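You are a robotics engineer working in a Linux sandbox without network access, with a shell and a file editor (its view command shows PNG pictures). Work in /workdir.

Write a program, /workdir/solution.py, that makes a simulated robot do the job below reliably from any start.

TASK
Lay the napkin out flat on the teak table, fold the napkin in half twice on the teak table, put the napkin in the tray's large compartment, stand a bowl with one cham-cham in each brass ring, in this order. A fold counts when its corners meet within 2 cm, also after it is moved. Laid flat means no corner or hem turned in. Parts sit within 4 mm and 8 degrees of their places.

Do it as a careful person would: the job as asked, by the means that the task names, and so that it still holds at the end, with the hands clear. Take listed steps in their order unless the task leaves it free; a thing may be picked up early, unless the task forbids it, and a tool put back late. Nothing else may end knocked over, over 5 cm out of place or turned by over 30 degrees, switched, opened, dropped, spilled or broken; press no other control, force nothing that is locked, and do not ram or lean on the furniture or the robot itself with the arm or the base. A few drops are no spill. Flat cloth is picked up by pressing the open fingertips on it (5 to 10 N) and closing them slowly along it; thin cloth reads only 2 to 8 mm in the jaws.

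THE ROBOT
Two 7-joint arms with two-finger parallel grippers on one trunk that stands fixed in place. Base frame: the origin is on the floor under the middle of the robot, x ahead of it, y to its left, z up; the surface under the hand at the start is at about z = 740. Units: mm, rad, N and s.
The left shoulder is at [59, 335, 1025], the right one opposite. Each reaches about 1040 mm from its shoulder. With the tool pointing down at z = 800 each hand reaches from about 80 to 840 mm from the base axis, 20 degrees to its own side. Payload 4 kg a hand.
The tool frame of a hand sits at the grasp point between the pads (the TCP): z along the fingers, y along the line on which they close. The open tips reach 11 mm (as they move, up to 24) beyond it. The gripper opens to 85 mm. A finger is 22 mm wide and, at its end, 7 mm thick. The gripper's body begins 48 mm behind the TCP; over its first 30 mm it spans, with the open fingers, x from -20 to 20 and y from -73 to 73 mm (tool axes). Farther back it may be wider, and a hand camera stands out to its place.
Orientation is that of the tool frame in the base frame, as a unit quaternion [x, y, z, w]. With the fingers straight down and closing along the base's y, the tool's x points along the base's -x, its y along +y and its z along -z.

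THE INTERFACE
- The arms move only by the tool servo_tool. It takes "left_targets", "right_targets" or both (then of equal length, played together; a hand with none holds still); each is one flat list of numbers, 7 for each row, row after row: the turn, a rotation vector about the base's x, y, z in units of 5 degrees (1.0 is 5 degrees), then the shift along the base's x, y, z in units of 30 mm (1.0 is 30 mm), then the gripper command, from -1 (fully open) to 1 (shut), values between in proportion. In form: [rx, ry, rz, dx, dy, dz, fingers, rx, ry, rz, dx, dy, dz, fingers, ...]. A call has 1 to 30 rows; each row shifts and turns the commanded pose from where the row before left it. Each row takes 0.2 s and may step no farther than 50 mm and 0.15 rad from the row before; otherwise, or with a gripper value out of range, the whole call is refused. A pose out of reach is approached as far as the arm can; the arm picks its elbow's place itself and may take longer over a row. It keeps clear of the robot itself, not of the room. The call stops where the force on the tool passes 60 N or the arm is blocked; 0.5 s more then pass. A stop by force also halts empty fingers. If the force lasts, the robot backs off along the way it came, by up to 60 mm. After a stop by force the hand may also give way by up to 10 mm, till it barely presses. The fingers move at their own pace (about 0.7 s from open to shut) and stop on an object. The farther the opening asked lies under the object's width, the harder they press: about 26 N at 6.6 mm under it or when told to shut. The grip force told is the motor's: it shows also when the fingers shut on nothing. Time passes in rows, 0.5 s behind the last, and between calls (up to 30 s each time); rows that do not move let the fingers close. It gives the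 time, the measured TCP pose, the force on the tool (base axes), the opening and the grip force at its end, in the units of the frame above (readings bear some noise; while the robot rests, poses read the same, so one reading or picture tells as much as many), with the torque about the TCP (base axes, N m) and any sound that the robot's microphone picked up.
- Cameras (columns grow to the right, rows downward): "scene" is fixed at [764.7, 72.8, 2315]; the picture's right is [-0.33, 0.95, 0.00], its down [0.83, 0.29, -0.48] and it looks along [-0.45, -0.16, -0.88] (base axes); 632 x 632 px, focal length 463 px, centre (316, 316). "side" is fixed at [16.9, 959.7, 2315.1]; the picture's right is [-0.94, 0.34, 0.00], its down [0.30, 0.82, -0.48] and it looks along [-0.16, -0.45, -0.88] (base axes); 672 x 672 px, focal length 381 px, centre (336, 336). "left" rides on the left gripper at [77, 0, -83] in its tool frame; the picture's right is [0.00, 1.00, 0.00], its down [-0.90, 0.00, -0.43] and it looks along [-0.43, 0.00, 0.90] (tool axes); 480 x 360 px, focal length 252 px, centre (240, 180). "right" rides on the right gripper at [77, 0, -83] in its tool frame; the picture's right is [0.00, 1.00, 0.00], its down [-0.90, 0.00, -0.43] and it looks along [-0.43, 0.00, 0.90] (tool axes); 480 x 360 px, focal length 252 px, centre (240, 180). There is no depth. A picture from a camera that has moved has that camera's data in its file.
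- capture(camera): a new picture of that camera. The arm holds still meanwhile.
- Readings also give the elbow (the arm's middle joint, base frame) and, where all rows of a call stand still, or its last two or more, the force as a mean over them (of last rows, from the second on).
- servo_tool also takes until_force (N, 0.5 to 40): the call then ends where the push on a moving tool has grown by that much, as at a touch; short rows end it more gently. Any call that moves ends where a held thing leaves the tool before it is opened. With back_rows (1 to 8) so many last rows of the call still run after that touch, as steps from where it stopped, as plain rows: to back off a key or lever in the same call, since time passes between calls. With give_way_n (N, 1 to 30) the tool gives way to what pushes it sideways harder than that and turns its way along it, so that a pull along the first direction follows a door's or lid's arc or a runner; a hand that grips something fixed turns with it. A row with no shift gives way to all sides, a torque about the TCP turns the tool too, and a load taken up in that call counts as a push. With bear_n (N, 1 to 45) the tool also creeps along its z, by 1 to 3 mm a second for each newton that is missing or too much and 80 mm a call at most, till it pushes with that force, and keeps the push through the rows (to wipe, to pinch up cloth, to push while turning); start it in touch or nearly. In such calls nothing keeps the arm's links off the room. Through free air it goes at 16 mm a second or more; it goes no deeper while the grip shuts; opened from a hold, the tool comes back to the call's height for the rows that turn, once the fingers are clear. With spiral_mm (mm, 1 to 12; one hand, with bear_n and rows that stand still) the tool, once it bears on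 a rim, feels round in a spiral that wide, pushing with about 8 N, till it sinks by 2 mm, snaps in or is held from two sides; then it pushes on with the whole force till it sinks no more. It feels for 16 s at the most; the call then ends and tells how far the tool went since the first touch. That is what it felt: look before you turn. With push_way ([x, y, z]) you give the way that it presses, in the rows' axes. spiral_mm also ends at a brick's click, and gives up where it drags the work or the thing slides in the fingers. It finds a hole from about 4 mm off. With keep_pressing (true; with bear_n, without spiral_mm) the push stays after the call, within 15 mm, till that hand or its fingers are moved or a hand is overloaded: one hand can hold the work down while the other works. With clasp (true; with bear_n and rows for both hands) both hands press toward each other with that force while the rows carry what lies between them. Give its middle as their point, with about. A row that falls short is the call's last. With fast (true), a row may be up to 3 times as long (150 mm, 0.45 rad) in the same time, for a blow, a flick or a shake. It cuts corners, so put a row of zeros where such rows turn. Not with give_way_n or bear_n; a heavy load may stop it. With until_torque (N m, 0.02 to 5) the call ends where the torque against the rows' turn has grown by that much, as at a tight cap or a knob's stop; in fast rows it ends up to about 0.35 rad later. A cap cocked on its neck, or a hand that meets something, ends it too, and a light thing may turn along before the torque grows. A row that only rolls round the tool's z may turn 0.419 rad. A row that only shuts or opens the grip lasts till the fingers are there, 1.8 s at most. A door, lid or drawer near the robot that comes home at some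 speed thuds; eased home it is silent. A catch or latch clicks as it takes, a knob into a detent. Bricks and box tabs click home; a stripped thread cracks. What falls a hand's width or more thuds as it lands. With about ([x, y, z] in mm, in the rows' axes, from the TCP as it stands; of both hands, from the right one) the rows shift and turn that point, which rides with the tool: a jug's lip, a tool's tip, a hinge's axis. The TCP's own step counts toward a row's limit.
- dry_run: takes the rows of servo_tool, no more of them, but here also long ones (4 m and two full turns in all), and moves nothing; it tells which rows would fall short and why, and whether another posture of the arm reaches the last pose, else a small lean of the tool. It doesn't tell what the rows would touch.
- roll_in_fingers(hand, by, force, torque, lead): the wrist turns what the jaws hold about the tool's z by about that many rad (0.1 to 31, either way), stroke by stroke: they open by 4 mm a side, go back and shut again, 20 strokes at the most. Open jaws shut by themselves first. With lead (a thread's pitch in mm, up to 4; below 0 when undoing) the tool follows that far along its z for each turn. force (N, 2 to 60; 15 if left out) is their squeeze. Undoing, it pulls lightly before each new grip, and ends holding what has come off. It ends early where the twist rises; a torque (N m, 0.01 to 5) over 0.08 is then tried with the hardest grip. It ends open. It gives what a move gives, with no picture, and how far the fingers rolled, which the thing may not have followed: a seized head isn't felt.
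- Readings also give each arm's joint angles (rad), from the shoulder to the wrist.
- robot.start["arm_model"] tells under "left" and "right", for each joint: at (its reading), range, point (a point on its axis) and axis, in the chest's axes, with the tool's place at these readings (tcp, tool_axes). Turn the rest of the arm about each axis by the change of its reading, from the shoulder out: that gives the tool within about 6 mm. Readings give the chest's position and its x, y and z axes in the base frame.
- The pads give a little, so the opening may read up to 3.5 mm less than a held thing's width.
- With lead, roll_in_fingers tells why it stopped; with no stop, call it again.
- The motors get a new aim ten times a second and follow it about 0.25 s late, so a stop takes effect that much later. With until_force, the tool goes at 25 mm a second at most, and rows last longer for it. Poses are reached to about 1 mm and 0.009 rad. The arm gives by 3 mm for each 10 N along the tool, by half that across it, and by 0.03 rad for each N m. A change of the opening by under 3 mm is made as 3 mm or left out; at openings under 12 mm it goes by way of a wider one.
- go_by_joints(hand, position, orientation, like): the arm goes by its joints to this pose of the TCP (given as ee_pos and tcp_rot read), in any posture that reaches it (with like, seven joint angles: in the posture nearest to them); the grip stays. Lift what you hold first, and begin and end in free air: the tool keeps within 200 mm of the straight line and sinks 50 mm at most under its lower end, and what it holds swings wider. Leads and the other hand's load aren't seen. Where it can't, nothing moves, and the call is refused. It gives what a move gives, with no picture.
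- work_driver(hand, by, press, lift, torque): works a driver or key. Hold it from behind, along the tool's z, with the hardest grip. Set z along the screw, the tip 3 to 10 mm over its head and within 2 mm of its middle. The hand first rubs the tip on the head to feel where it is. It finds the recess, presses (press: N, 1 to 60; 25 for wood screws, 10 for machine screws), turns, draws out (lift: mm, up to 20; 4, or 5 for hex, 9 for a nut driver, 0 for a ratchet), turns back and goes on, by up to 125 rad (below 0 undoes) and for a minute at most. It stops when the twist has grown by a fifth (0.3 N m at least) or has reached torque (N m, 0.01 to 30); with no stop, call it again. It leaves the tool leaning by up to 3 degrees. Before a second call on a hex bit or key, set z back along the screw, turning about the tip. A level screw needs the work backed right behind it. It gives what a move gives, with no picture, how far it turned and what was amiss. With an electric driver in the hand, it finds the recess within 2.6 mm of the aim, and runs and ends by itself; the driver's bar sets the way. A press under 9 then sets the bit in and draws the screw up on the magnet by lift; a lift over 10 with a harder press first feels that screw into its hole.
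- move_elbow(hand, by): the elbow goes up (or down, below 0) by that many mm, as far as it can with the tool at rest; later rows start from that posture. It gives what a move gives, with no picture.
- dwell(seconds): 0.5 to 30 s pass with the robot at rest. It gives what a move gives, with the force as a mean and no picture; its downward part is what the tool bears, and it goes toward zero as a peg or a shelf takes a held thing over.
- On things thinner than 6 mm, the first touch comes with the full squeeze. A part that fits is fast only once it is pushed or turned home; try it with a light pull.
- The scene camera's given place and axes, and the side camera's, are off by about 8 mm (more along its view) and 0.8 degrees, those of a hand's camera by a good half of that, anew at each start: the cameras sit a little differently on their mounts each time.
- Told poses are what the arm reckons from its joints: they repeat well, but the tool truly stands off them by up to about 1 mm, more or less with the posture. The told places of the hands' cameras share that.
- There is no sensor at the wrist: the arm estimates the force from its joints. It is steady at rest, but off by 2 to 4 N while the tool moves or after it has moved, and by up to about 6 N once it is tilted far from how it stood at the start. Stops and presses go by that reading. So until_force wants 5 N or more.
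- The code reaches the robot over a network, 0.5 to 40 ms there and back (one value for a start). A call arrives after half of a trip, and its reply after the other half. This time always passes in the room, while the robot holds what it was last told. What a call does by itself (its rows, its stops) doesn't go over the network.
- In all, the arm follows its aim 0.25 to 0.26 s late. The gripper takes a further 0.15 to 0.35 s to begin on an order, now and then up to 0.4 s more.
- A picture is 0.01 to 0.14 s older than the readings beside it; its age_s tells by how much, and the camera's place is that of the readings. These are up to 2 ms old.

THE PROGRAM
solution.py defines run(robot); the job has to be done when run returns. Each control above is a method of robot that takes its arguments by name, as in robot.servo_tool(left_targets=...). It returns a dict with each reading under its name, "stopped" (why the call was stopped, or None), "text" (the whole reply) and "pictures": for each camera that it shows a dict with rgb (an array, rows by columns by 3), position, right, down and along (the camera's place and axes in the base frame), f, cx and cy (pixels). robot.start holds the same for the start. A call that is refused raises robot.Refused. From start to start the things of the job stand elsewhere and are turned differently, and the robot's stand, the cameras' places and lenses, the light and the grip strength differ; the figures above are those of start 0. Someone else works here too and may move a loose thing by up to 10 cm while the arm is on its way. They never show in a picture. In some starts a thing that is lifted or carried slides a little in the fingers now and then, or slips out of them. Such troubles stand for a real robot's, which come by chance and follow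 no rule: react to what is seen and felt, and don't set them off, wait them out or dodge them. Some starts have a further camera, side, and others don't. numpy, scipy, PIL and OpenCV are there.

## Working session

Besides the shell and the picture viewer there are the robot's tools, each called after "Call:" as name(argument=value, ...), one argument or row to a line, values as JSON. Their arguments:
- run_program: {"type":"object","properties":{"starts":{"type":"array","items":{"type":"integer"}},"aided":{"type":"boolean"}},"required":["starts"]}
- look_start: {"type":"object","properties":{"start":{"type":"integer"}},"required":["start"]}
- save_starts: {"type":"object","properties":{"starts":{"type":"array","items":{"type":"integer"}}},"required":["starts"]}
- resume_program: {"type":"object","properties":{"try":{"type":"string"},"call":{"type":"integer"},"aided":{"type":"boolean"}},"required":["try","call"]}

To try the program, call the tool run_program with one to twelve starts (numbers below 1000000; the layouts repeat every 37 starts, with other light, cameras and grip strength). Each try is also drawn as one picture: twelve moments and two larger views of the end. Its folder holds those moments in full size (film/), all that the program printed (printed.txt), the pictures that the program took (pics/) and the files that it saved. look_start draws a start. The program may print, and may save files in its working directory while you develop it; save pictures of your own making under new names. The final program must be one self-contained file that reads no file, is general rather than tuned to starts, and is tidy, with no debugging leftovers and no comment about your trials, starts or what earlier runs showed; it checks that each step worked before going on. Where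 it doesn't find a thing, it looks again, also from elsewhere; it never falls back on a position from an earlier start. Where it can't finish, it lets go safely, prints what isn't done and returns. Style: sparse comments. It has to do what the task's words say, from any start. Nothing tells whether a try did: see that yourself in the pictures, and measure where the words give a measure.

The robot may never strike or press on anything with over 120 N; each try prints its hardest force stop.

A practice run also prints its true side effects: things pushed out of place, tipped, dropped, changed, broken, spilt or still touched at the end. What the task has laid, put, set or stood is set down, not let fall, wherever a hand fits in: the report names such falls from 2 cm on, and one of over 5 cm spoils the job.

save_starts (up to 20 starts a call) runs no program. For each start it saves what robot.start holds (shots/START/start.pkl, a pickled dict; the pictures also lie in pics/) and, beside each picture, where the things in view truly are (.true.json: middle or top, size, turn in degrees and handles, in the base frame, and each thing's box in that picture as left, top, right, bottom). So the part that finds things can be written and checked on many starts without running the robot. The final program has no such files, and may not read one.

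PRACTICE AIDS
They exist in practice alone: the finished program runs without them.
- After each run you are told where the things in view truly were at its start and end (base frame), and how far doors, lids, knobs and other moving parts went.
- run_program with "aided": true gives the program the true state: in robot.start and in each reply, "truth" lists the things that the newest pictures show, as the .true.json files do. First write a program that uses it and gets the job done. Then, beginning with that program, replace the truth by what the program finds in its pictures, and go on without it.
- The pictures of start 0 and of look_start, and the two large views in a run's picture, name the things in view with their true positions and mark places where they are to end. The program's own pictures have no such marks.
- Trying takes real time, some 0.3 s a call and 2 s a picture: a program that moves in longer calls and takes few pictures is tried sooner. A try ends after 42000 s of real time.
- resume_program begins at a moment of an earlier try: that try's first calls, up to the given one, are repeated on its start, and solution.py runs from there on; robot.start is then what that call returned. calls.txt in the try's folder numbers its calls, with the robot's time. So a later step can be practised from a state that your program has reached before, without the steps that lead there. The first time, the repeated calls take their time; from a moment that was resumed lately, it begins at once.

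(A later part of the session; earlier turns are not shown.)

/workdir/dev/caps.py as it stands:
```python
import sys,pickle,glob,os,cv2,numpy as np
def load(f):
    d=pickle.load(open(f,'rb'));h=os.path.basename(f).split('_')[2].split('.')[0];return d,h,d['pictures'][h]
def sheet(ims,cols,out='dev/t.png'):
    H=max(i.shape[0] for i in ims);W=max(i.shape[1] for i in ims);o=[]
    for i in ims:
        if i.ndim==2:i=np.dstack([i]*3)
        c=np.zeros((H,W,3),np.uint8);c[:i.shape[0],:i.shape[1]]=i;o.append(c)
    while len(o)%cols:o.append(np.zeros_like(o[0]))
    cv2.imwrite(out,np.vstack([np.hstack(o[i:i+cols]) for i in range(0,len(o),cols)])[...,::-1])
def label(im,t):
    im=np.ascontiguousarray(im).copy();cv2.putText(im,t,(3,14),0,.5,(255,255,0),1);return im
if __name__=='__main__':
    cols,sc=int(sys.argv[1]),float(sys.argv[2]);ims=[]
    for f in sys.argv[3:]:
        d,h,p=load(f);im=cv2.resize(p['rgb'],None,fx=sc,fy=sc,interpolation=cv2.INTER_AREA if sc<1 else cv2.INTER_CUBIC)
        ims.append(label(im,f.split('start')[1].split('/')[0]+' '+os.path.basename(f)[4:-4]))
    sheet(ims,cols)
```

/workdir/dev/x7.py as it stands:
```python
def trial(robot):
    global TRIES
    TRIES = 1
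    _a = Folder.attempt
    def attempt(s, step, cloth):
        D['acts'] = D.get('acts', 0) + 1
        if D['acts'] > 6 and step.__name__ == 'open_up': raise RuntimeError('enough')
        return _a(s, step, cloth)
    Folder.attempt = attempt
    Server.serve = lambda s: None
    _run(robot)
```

View /workdir/dev/t1.png

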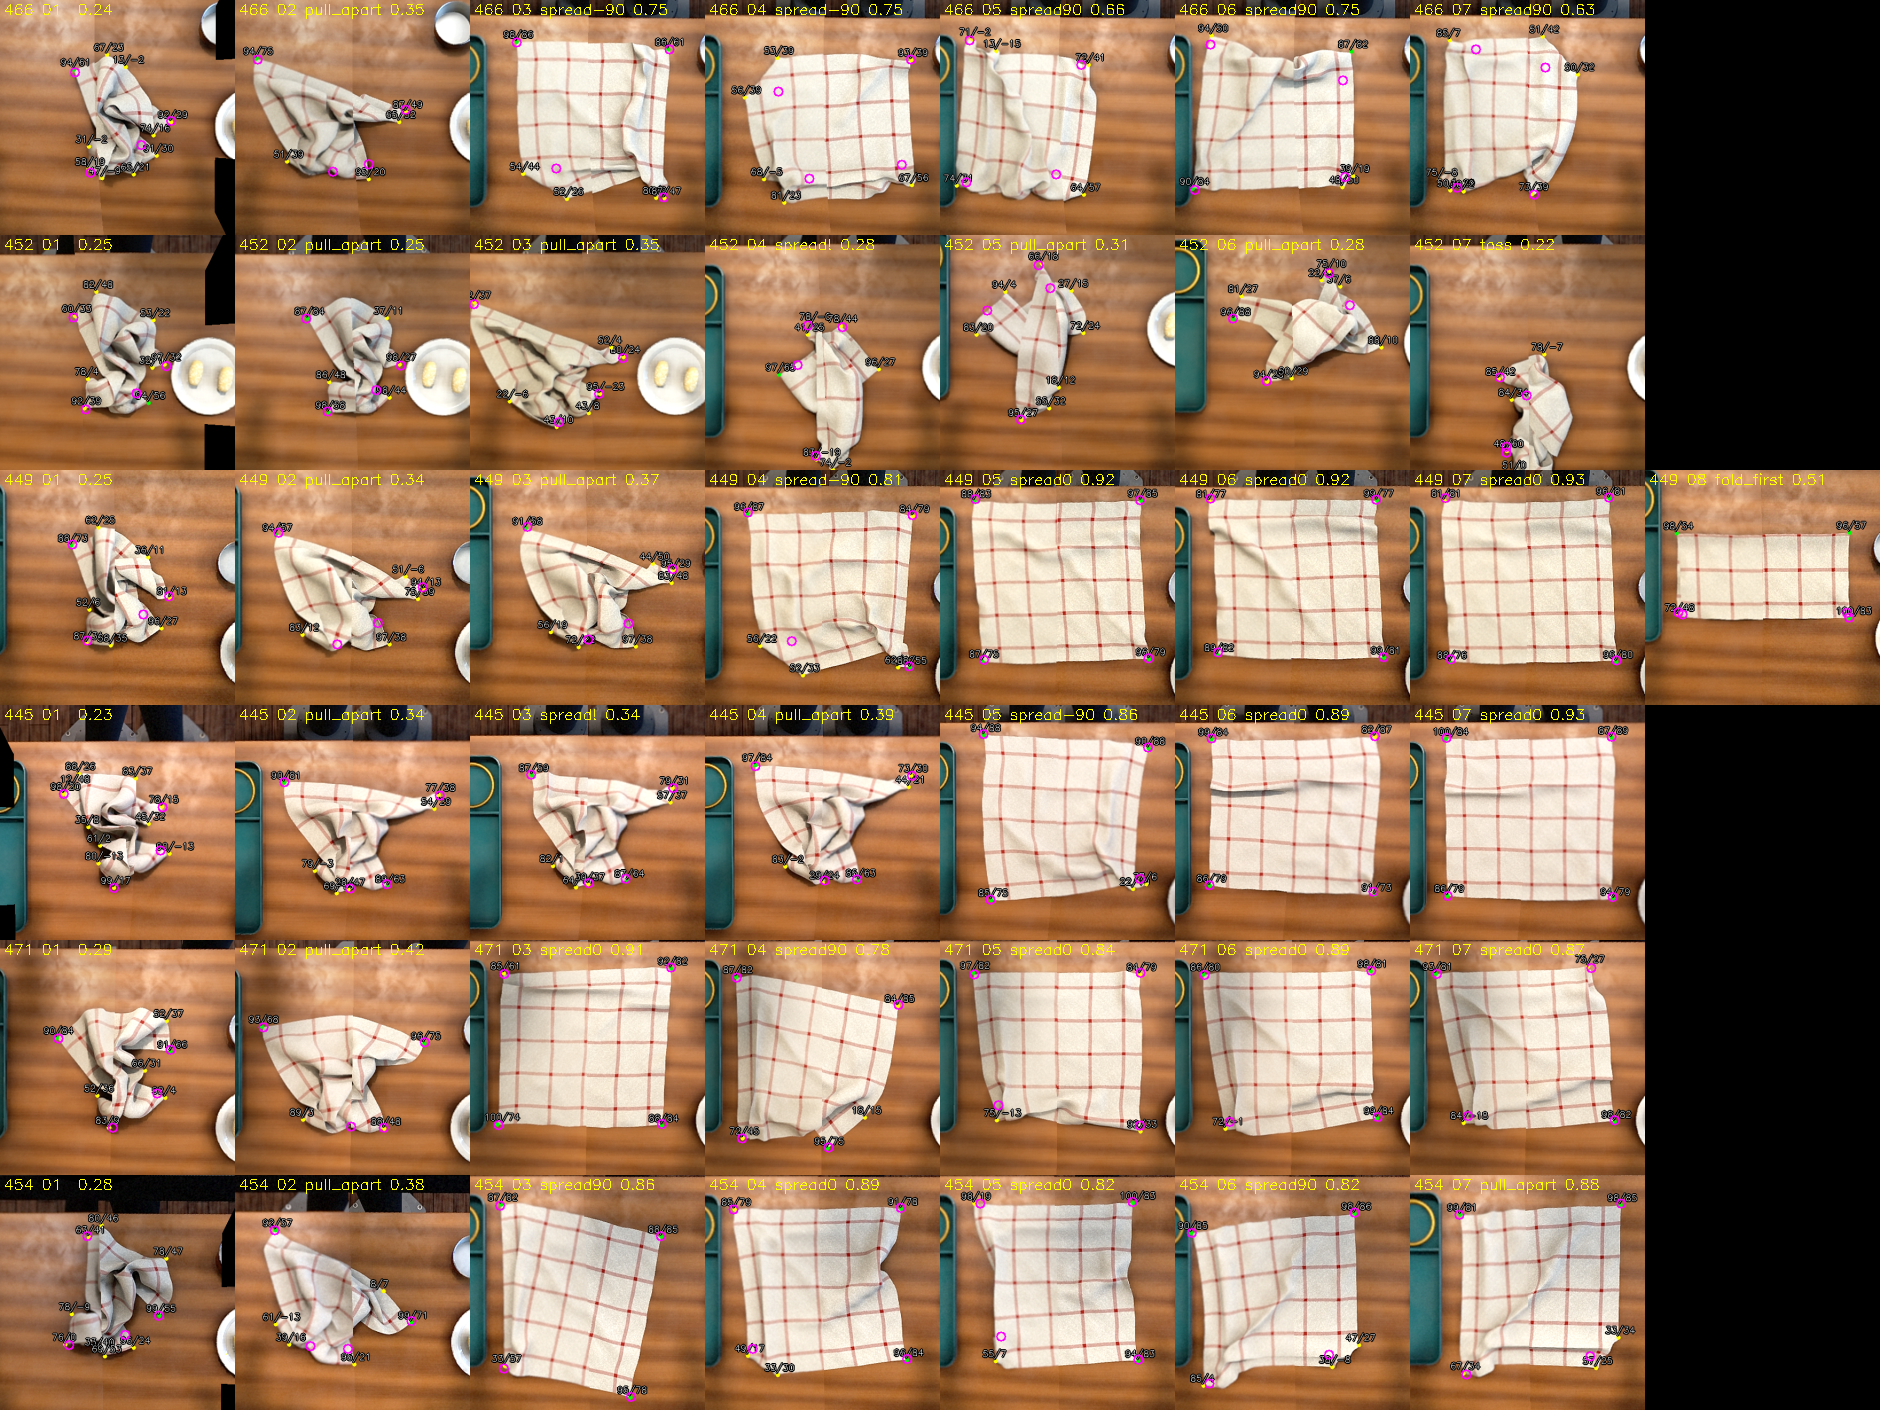

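View /workdir/dev/t.png

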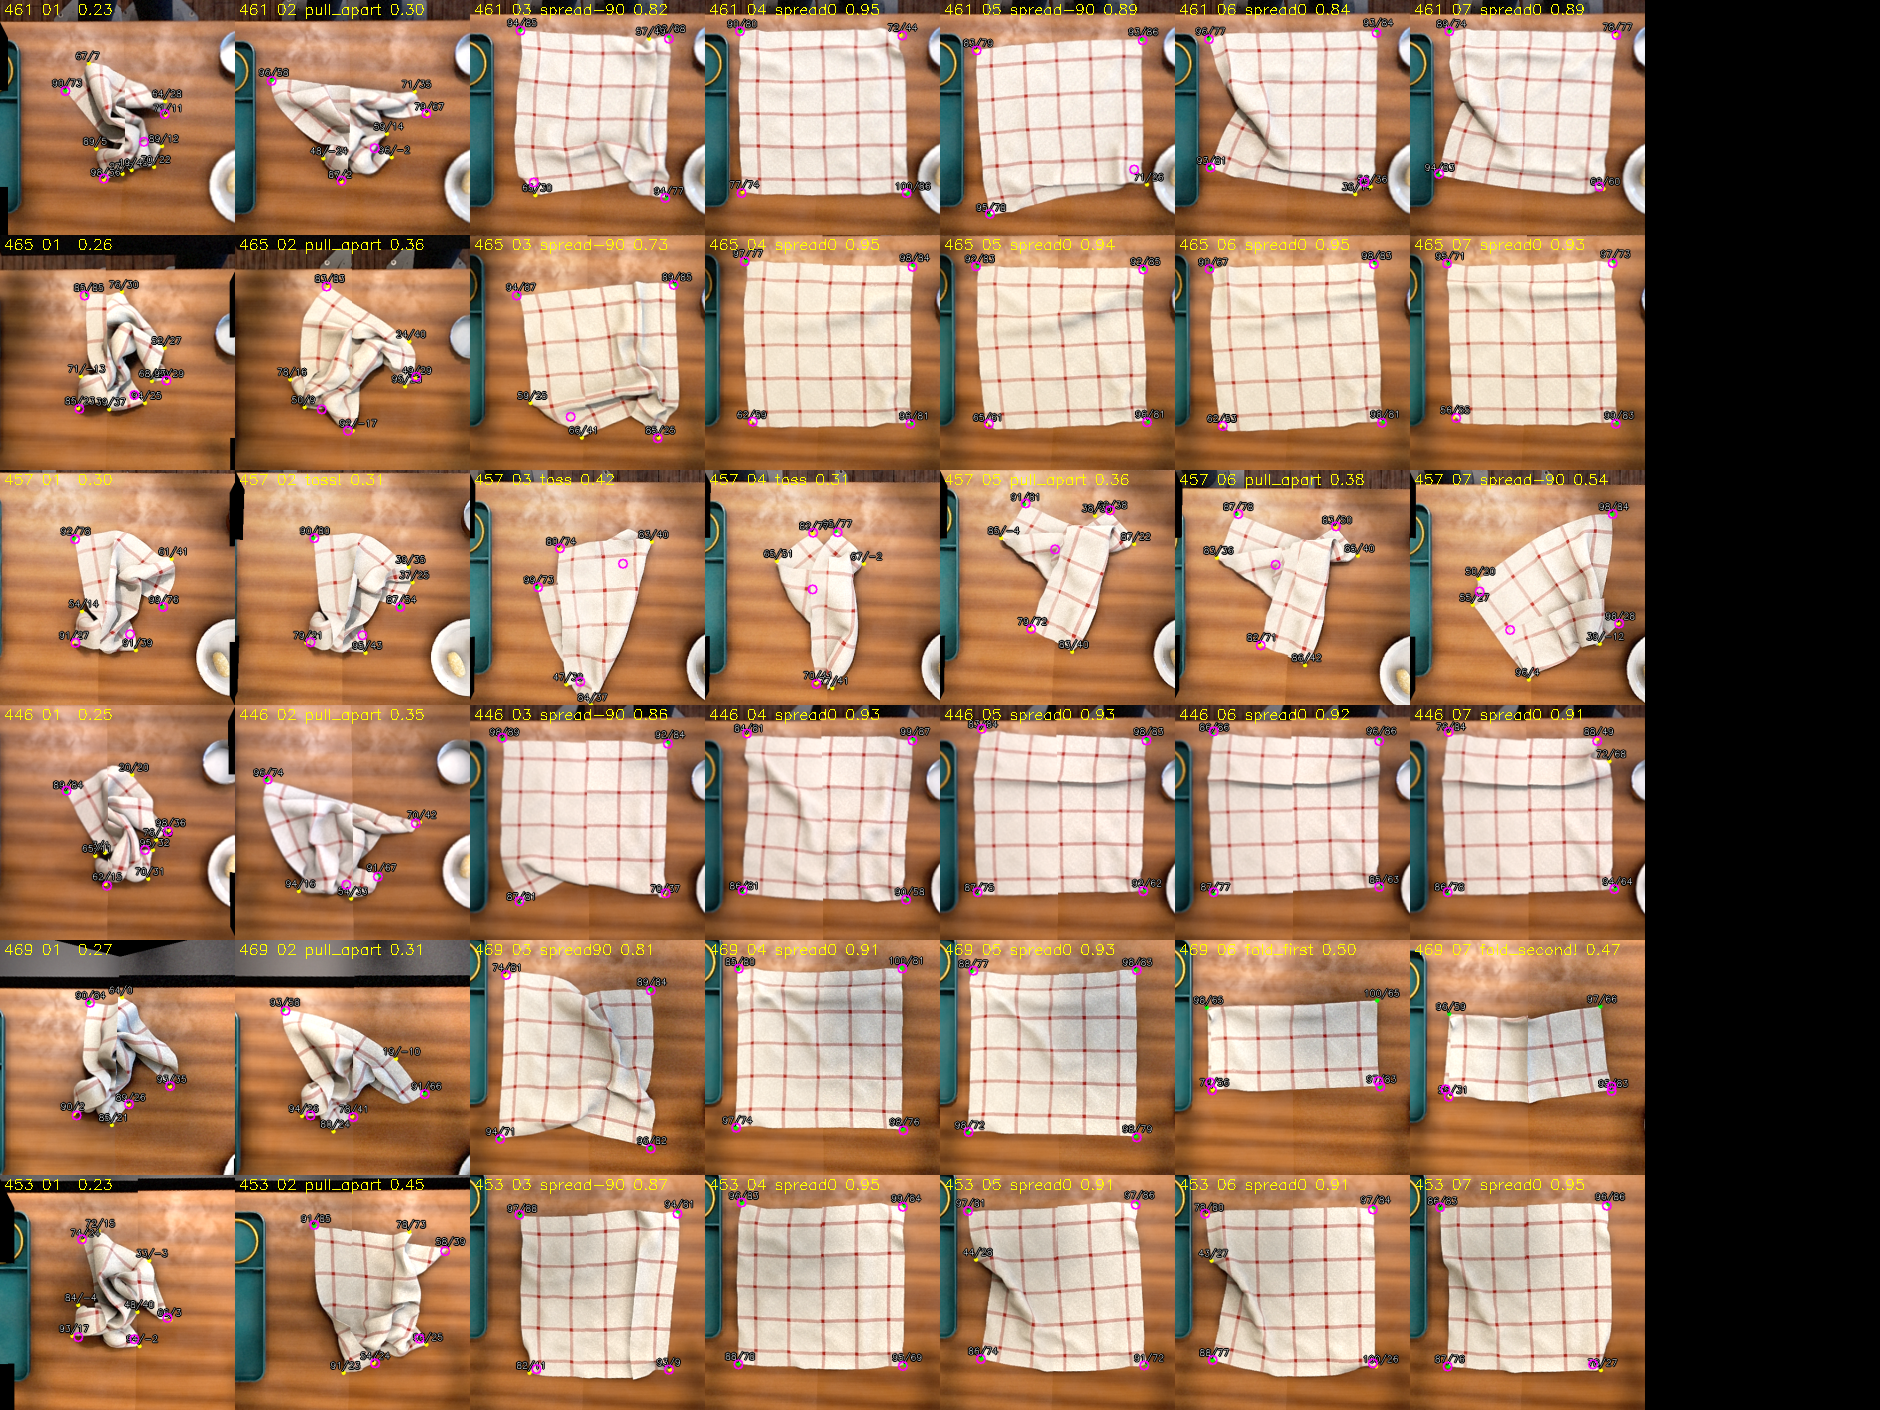

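```bash
cd /workdir
python3 dev/cl.py 4 470 runs/033_start471/cloth_0[57].pkl runs/033_start465/cloth_0[47].pkl runs/033_start446/cloth_0[57].pkl runs/033_start461/cloth_0[46].pkl; awk '/> spread 0/{n++} n==2' runs/033_start446/log.txt | cut -c1-150 | sed -n 1,24p
```

```text
(no output)
```

View /workdir/dev/t.png

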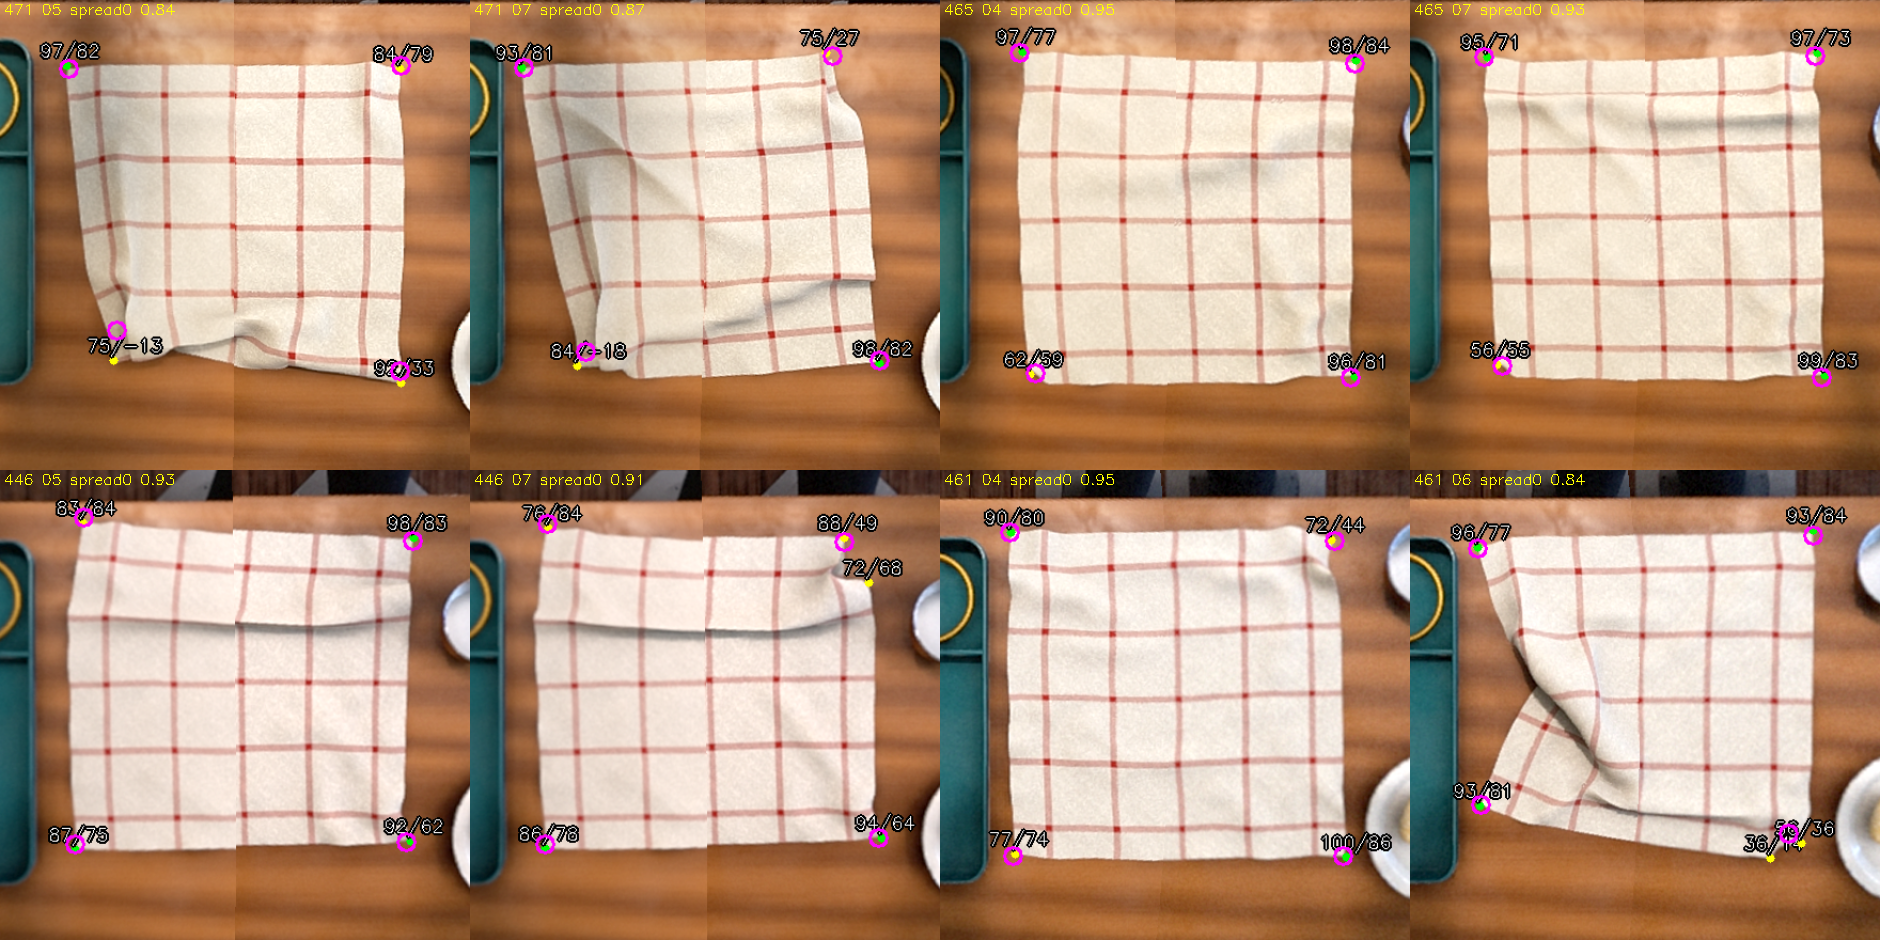

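```bash
cd /workdir && wc -l dev/p*.py dev/tail.py dev/x7.py && cat dev/mk.sh
```

```text
   384 dev/p1.py
   359 dev/p1n.py
   173 dev/p2.py
   358 dev/p3.py
   382 dev/p4.py
   293 dev/p4_020.py
   310 dev/p4_028.py
    67 dev/tail.py
    11 dev/x7.py
  2337 total
#!/bin/bash
cd /workdir; cat dev/p1.py dev/p2.py dev/p3.py dev/p4.py dev/tail.py "$@" > solution.py; python3 -m py_compile solution.py && wc -l solution.py
```

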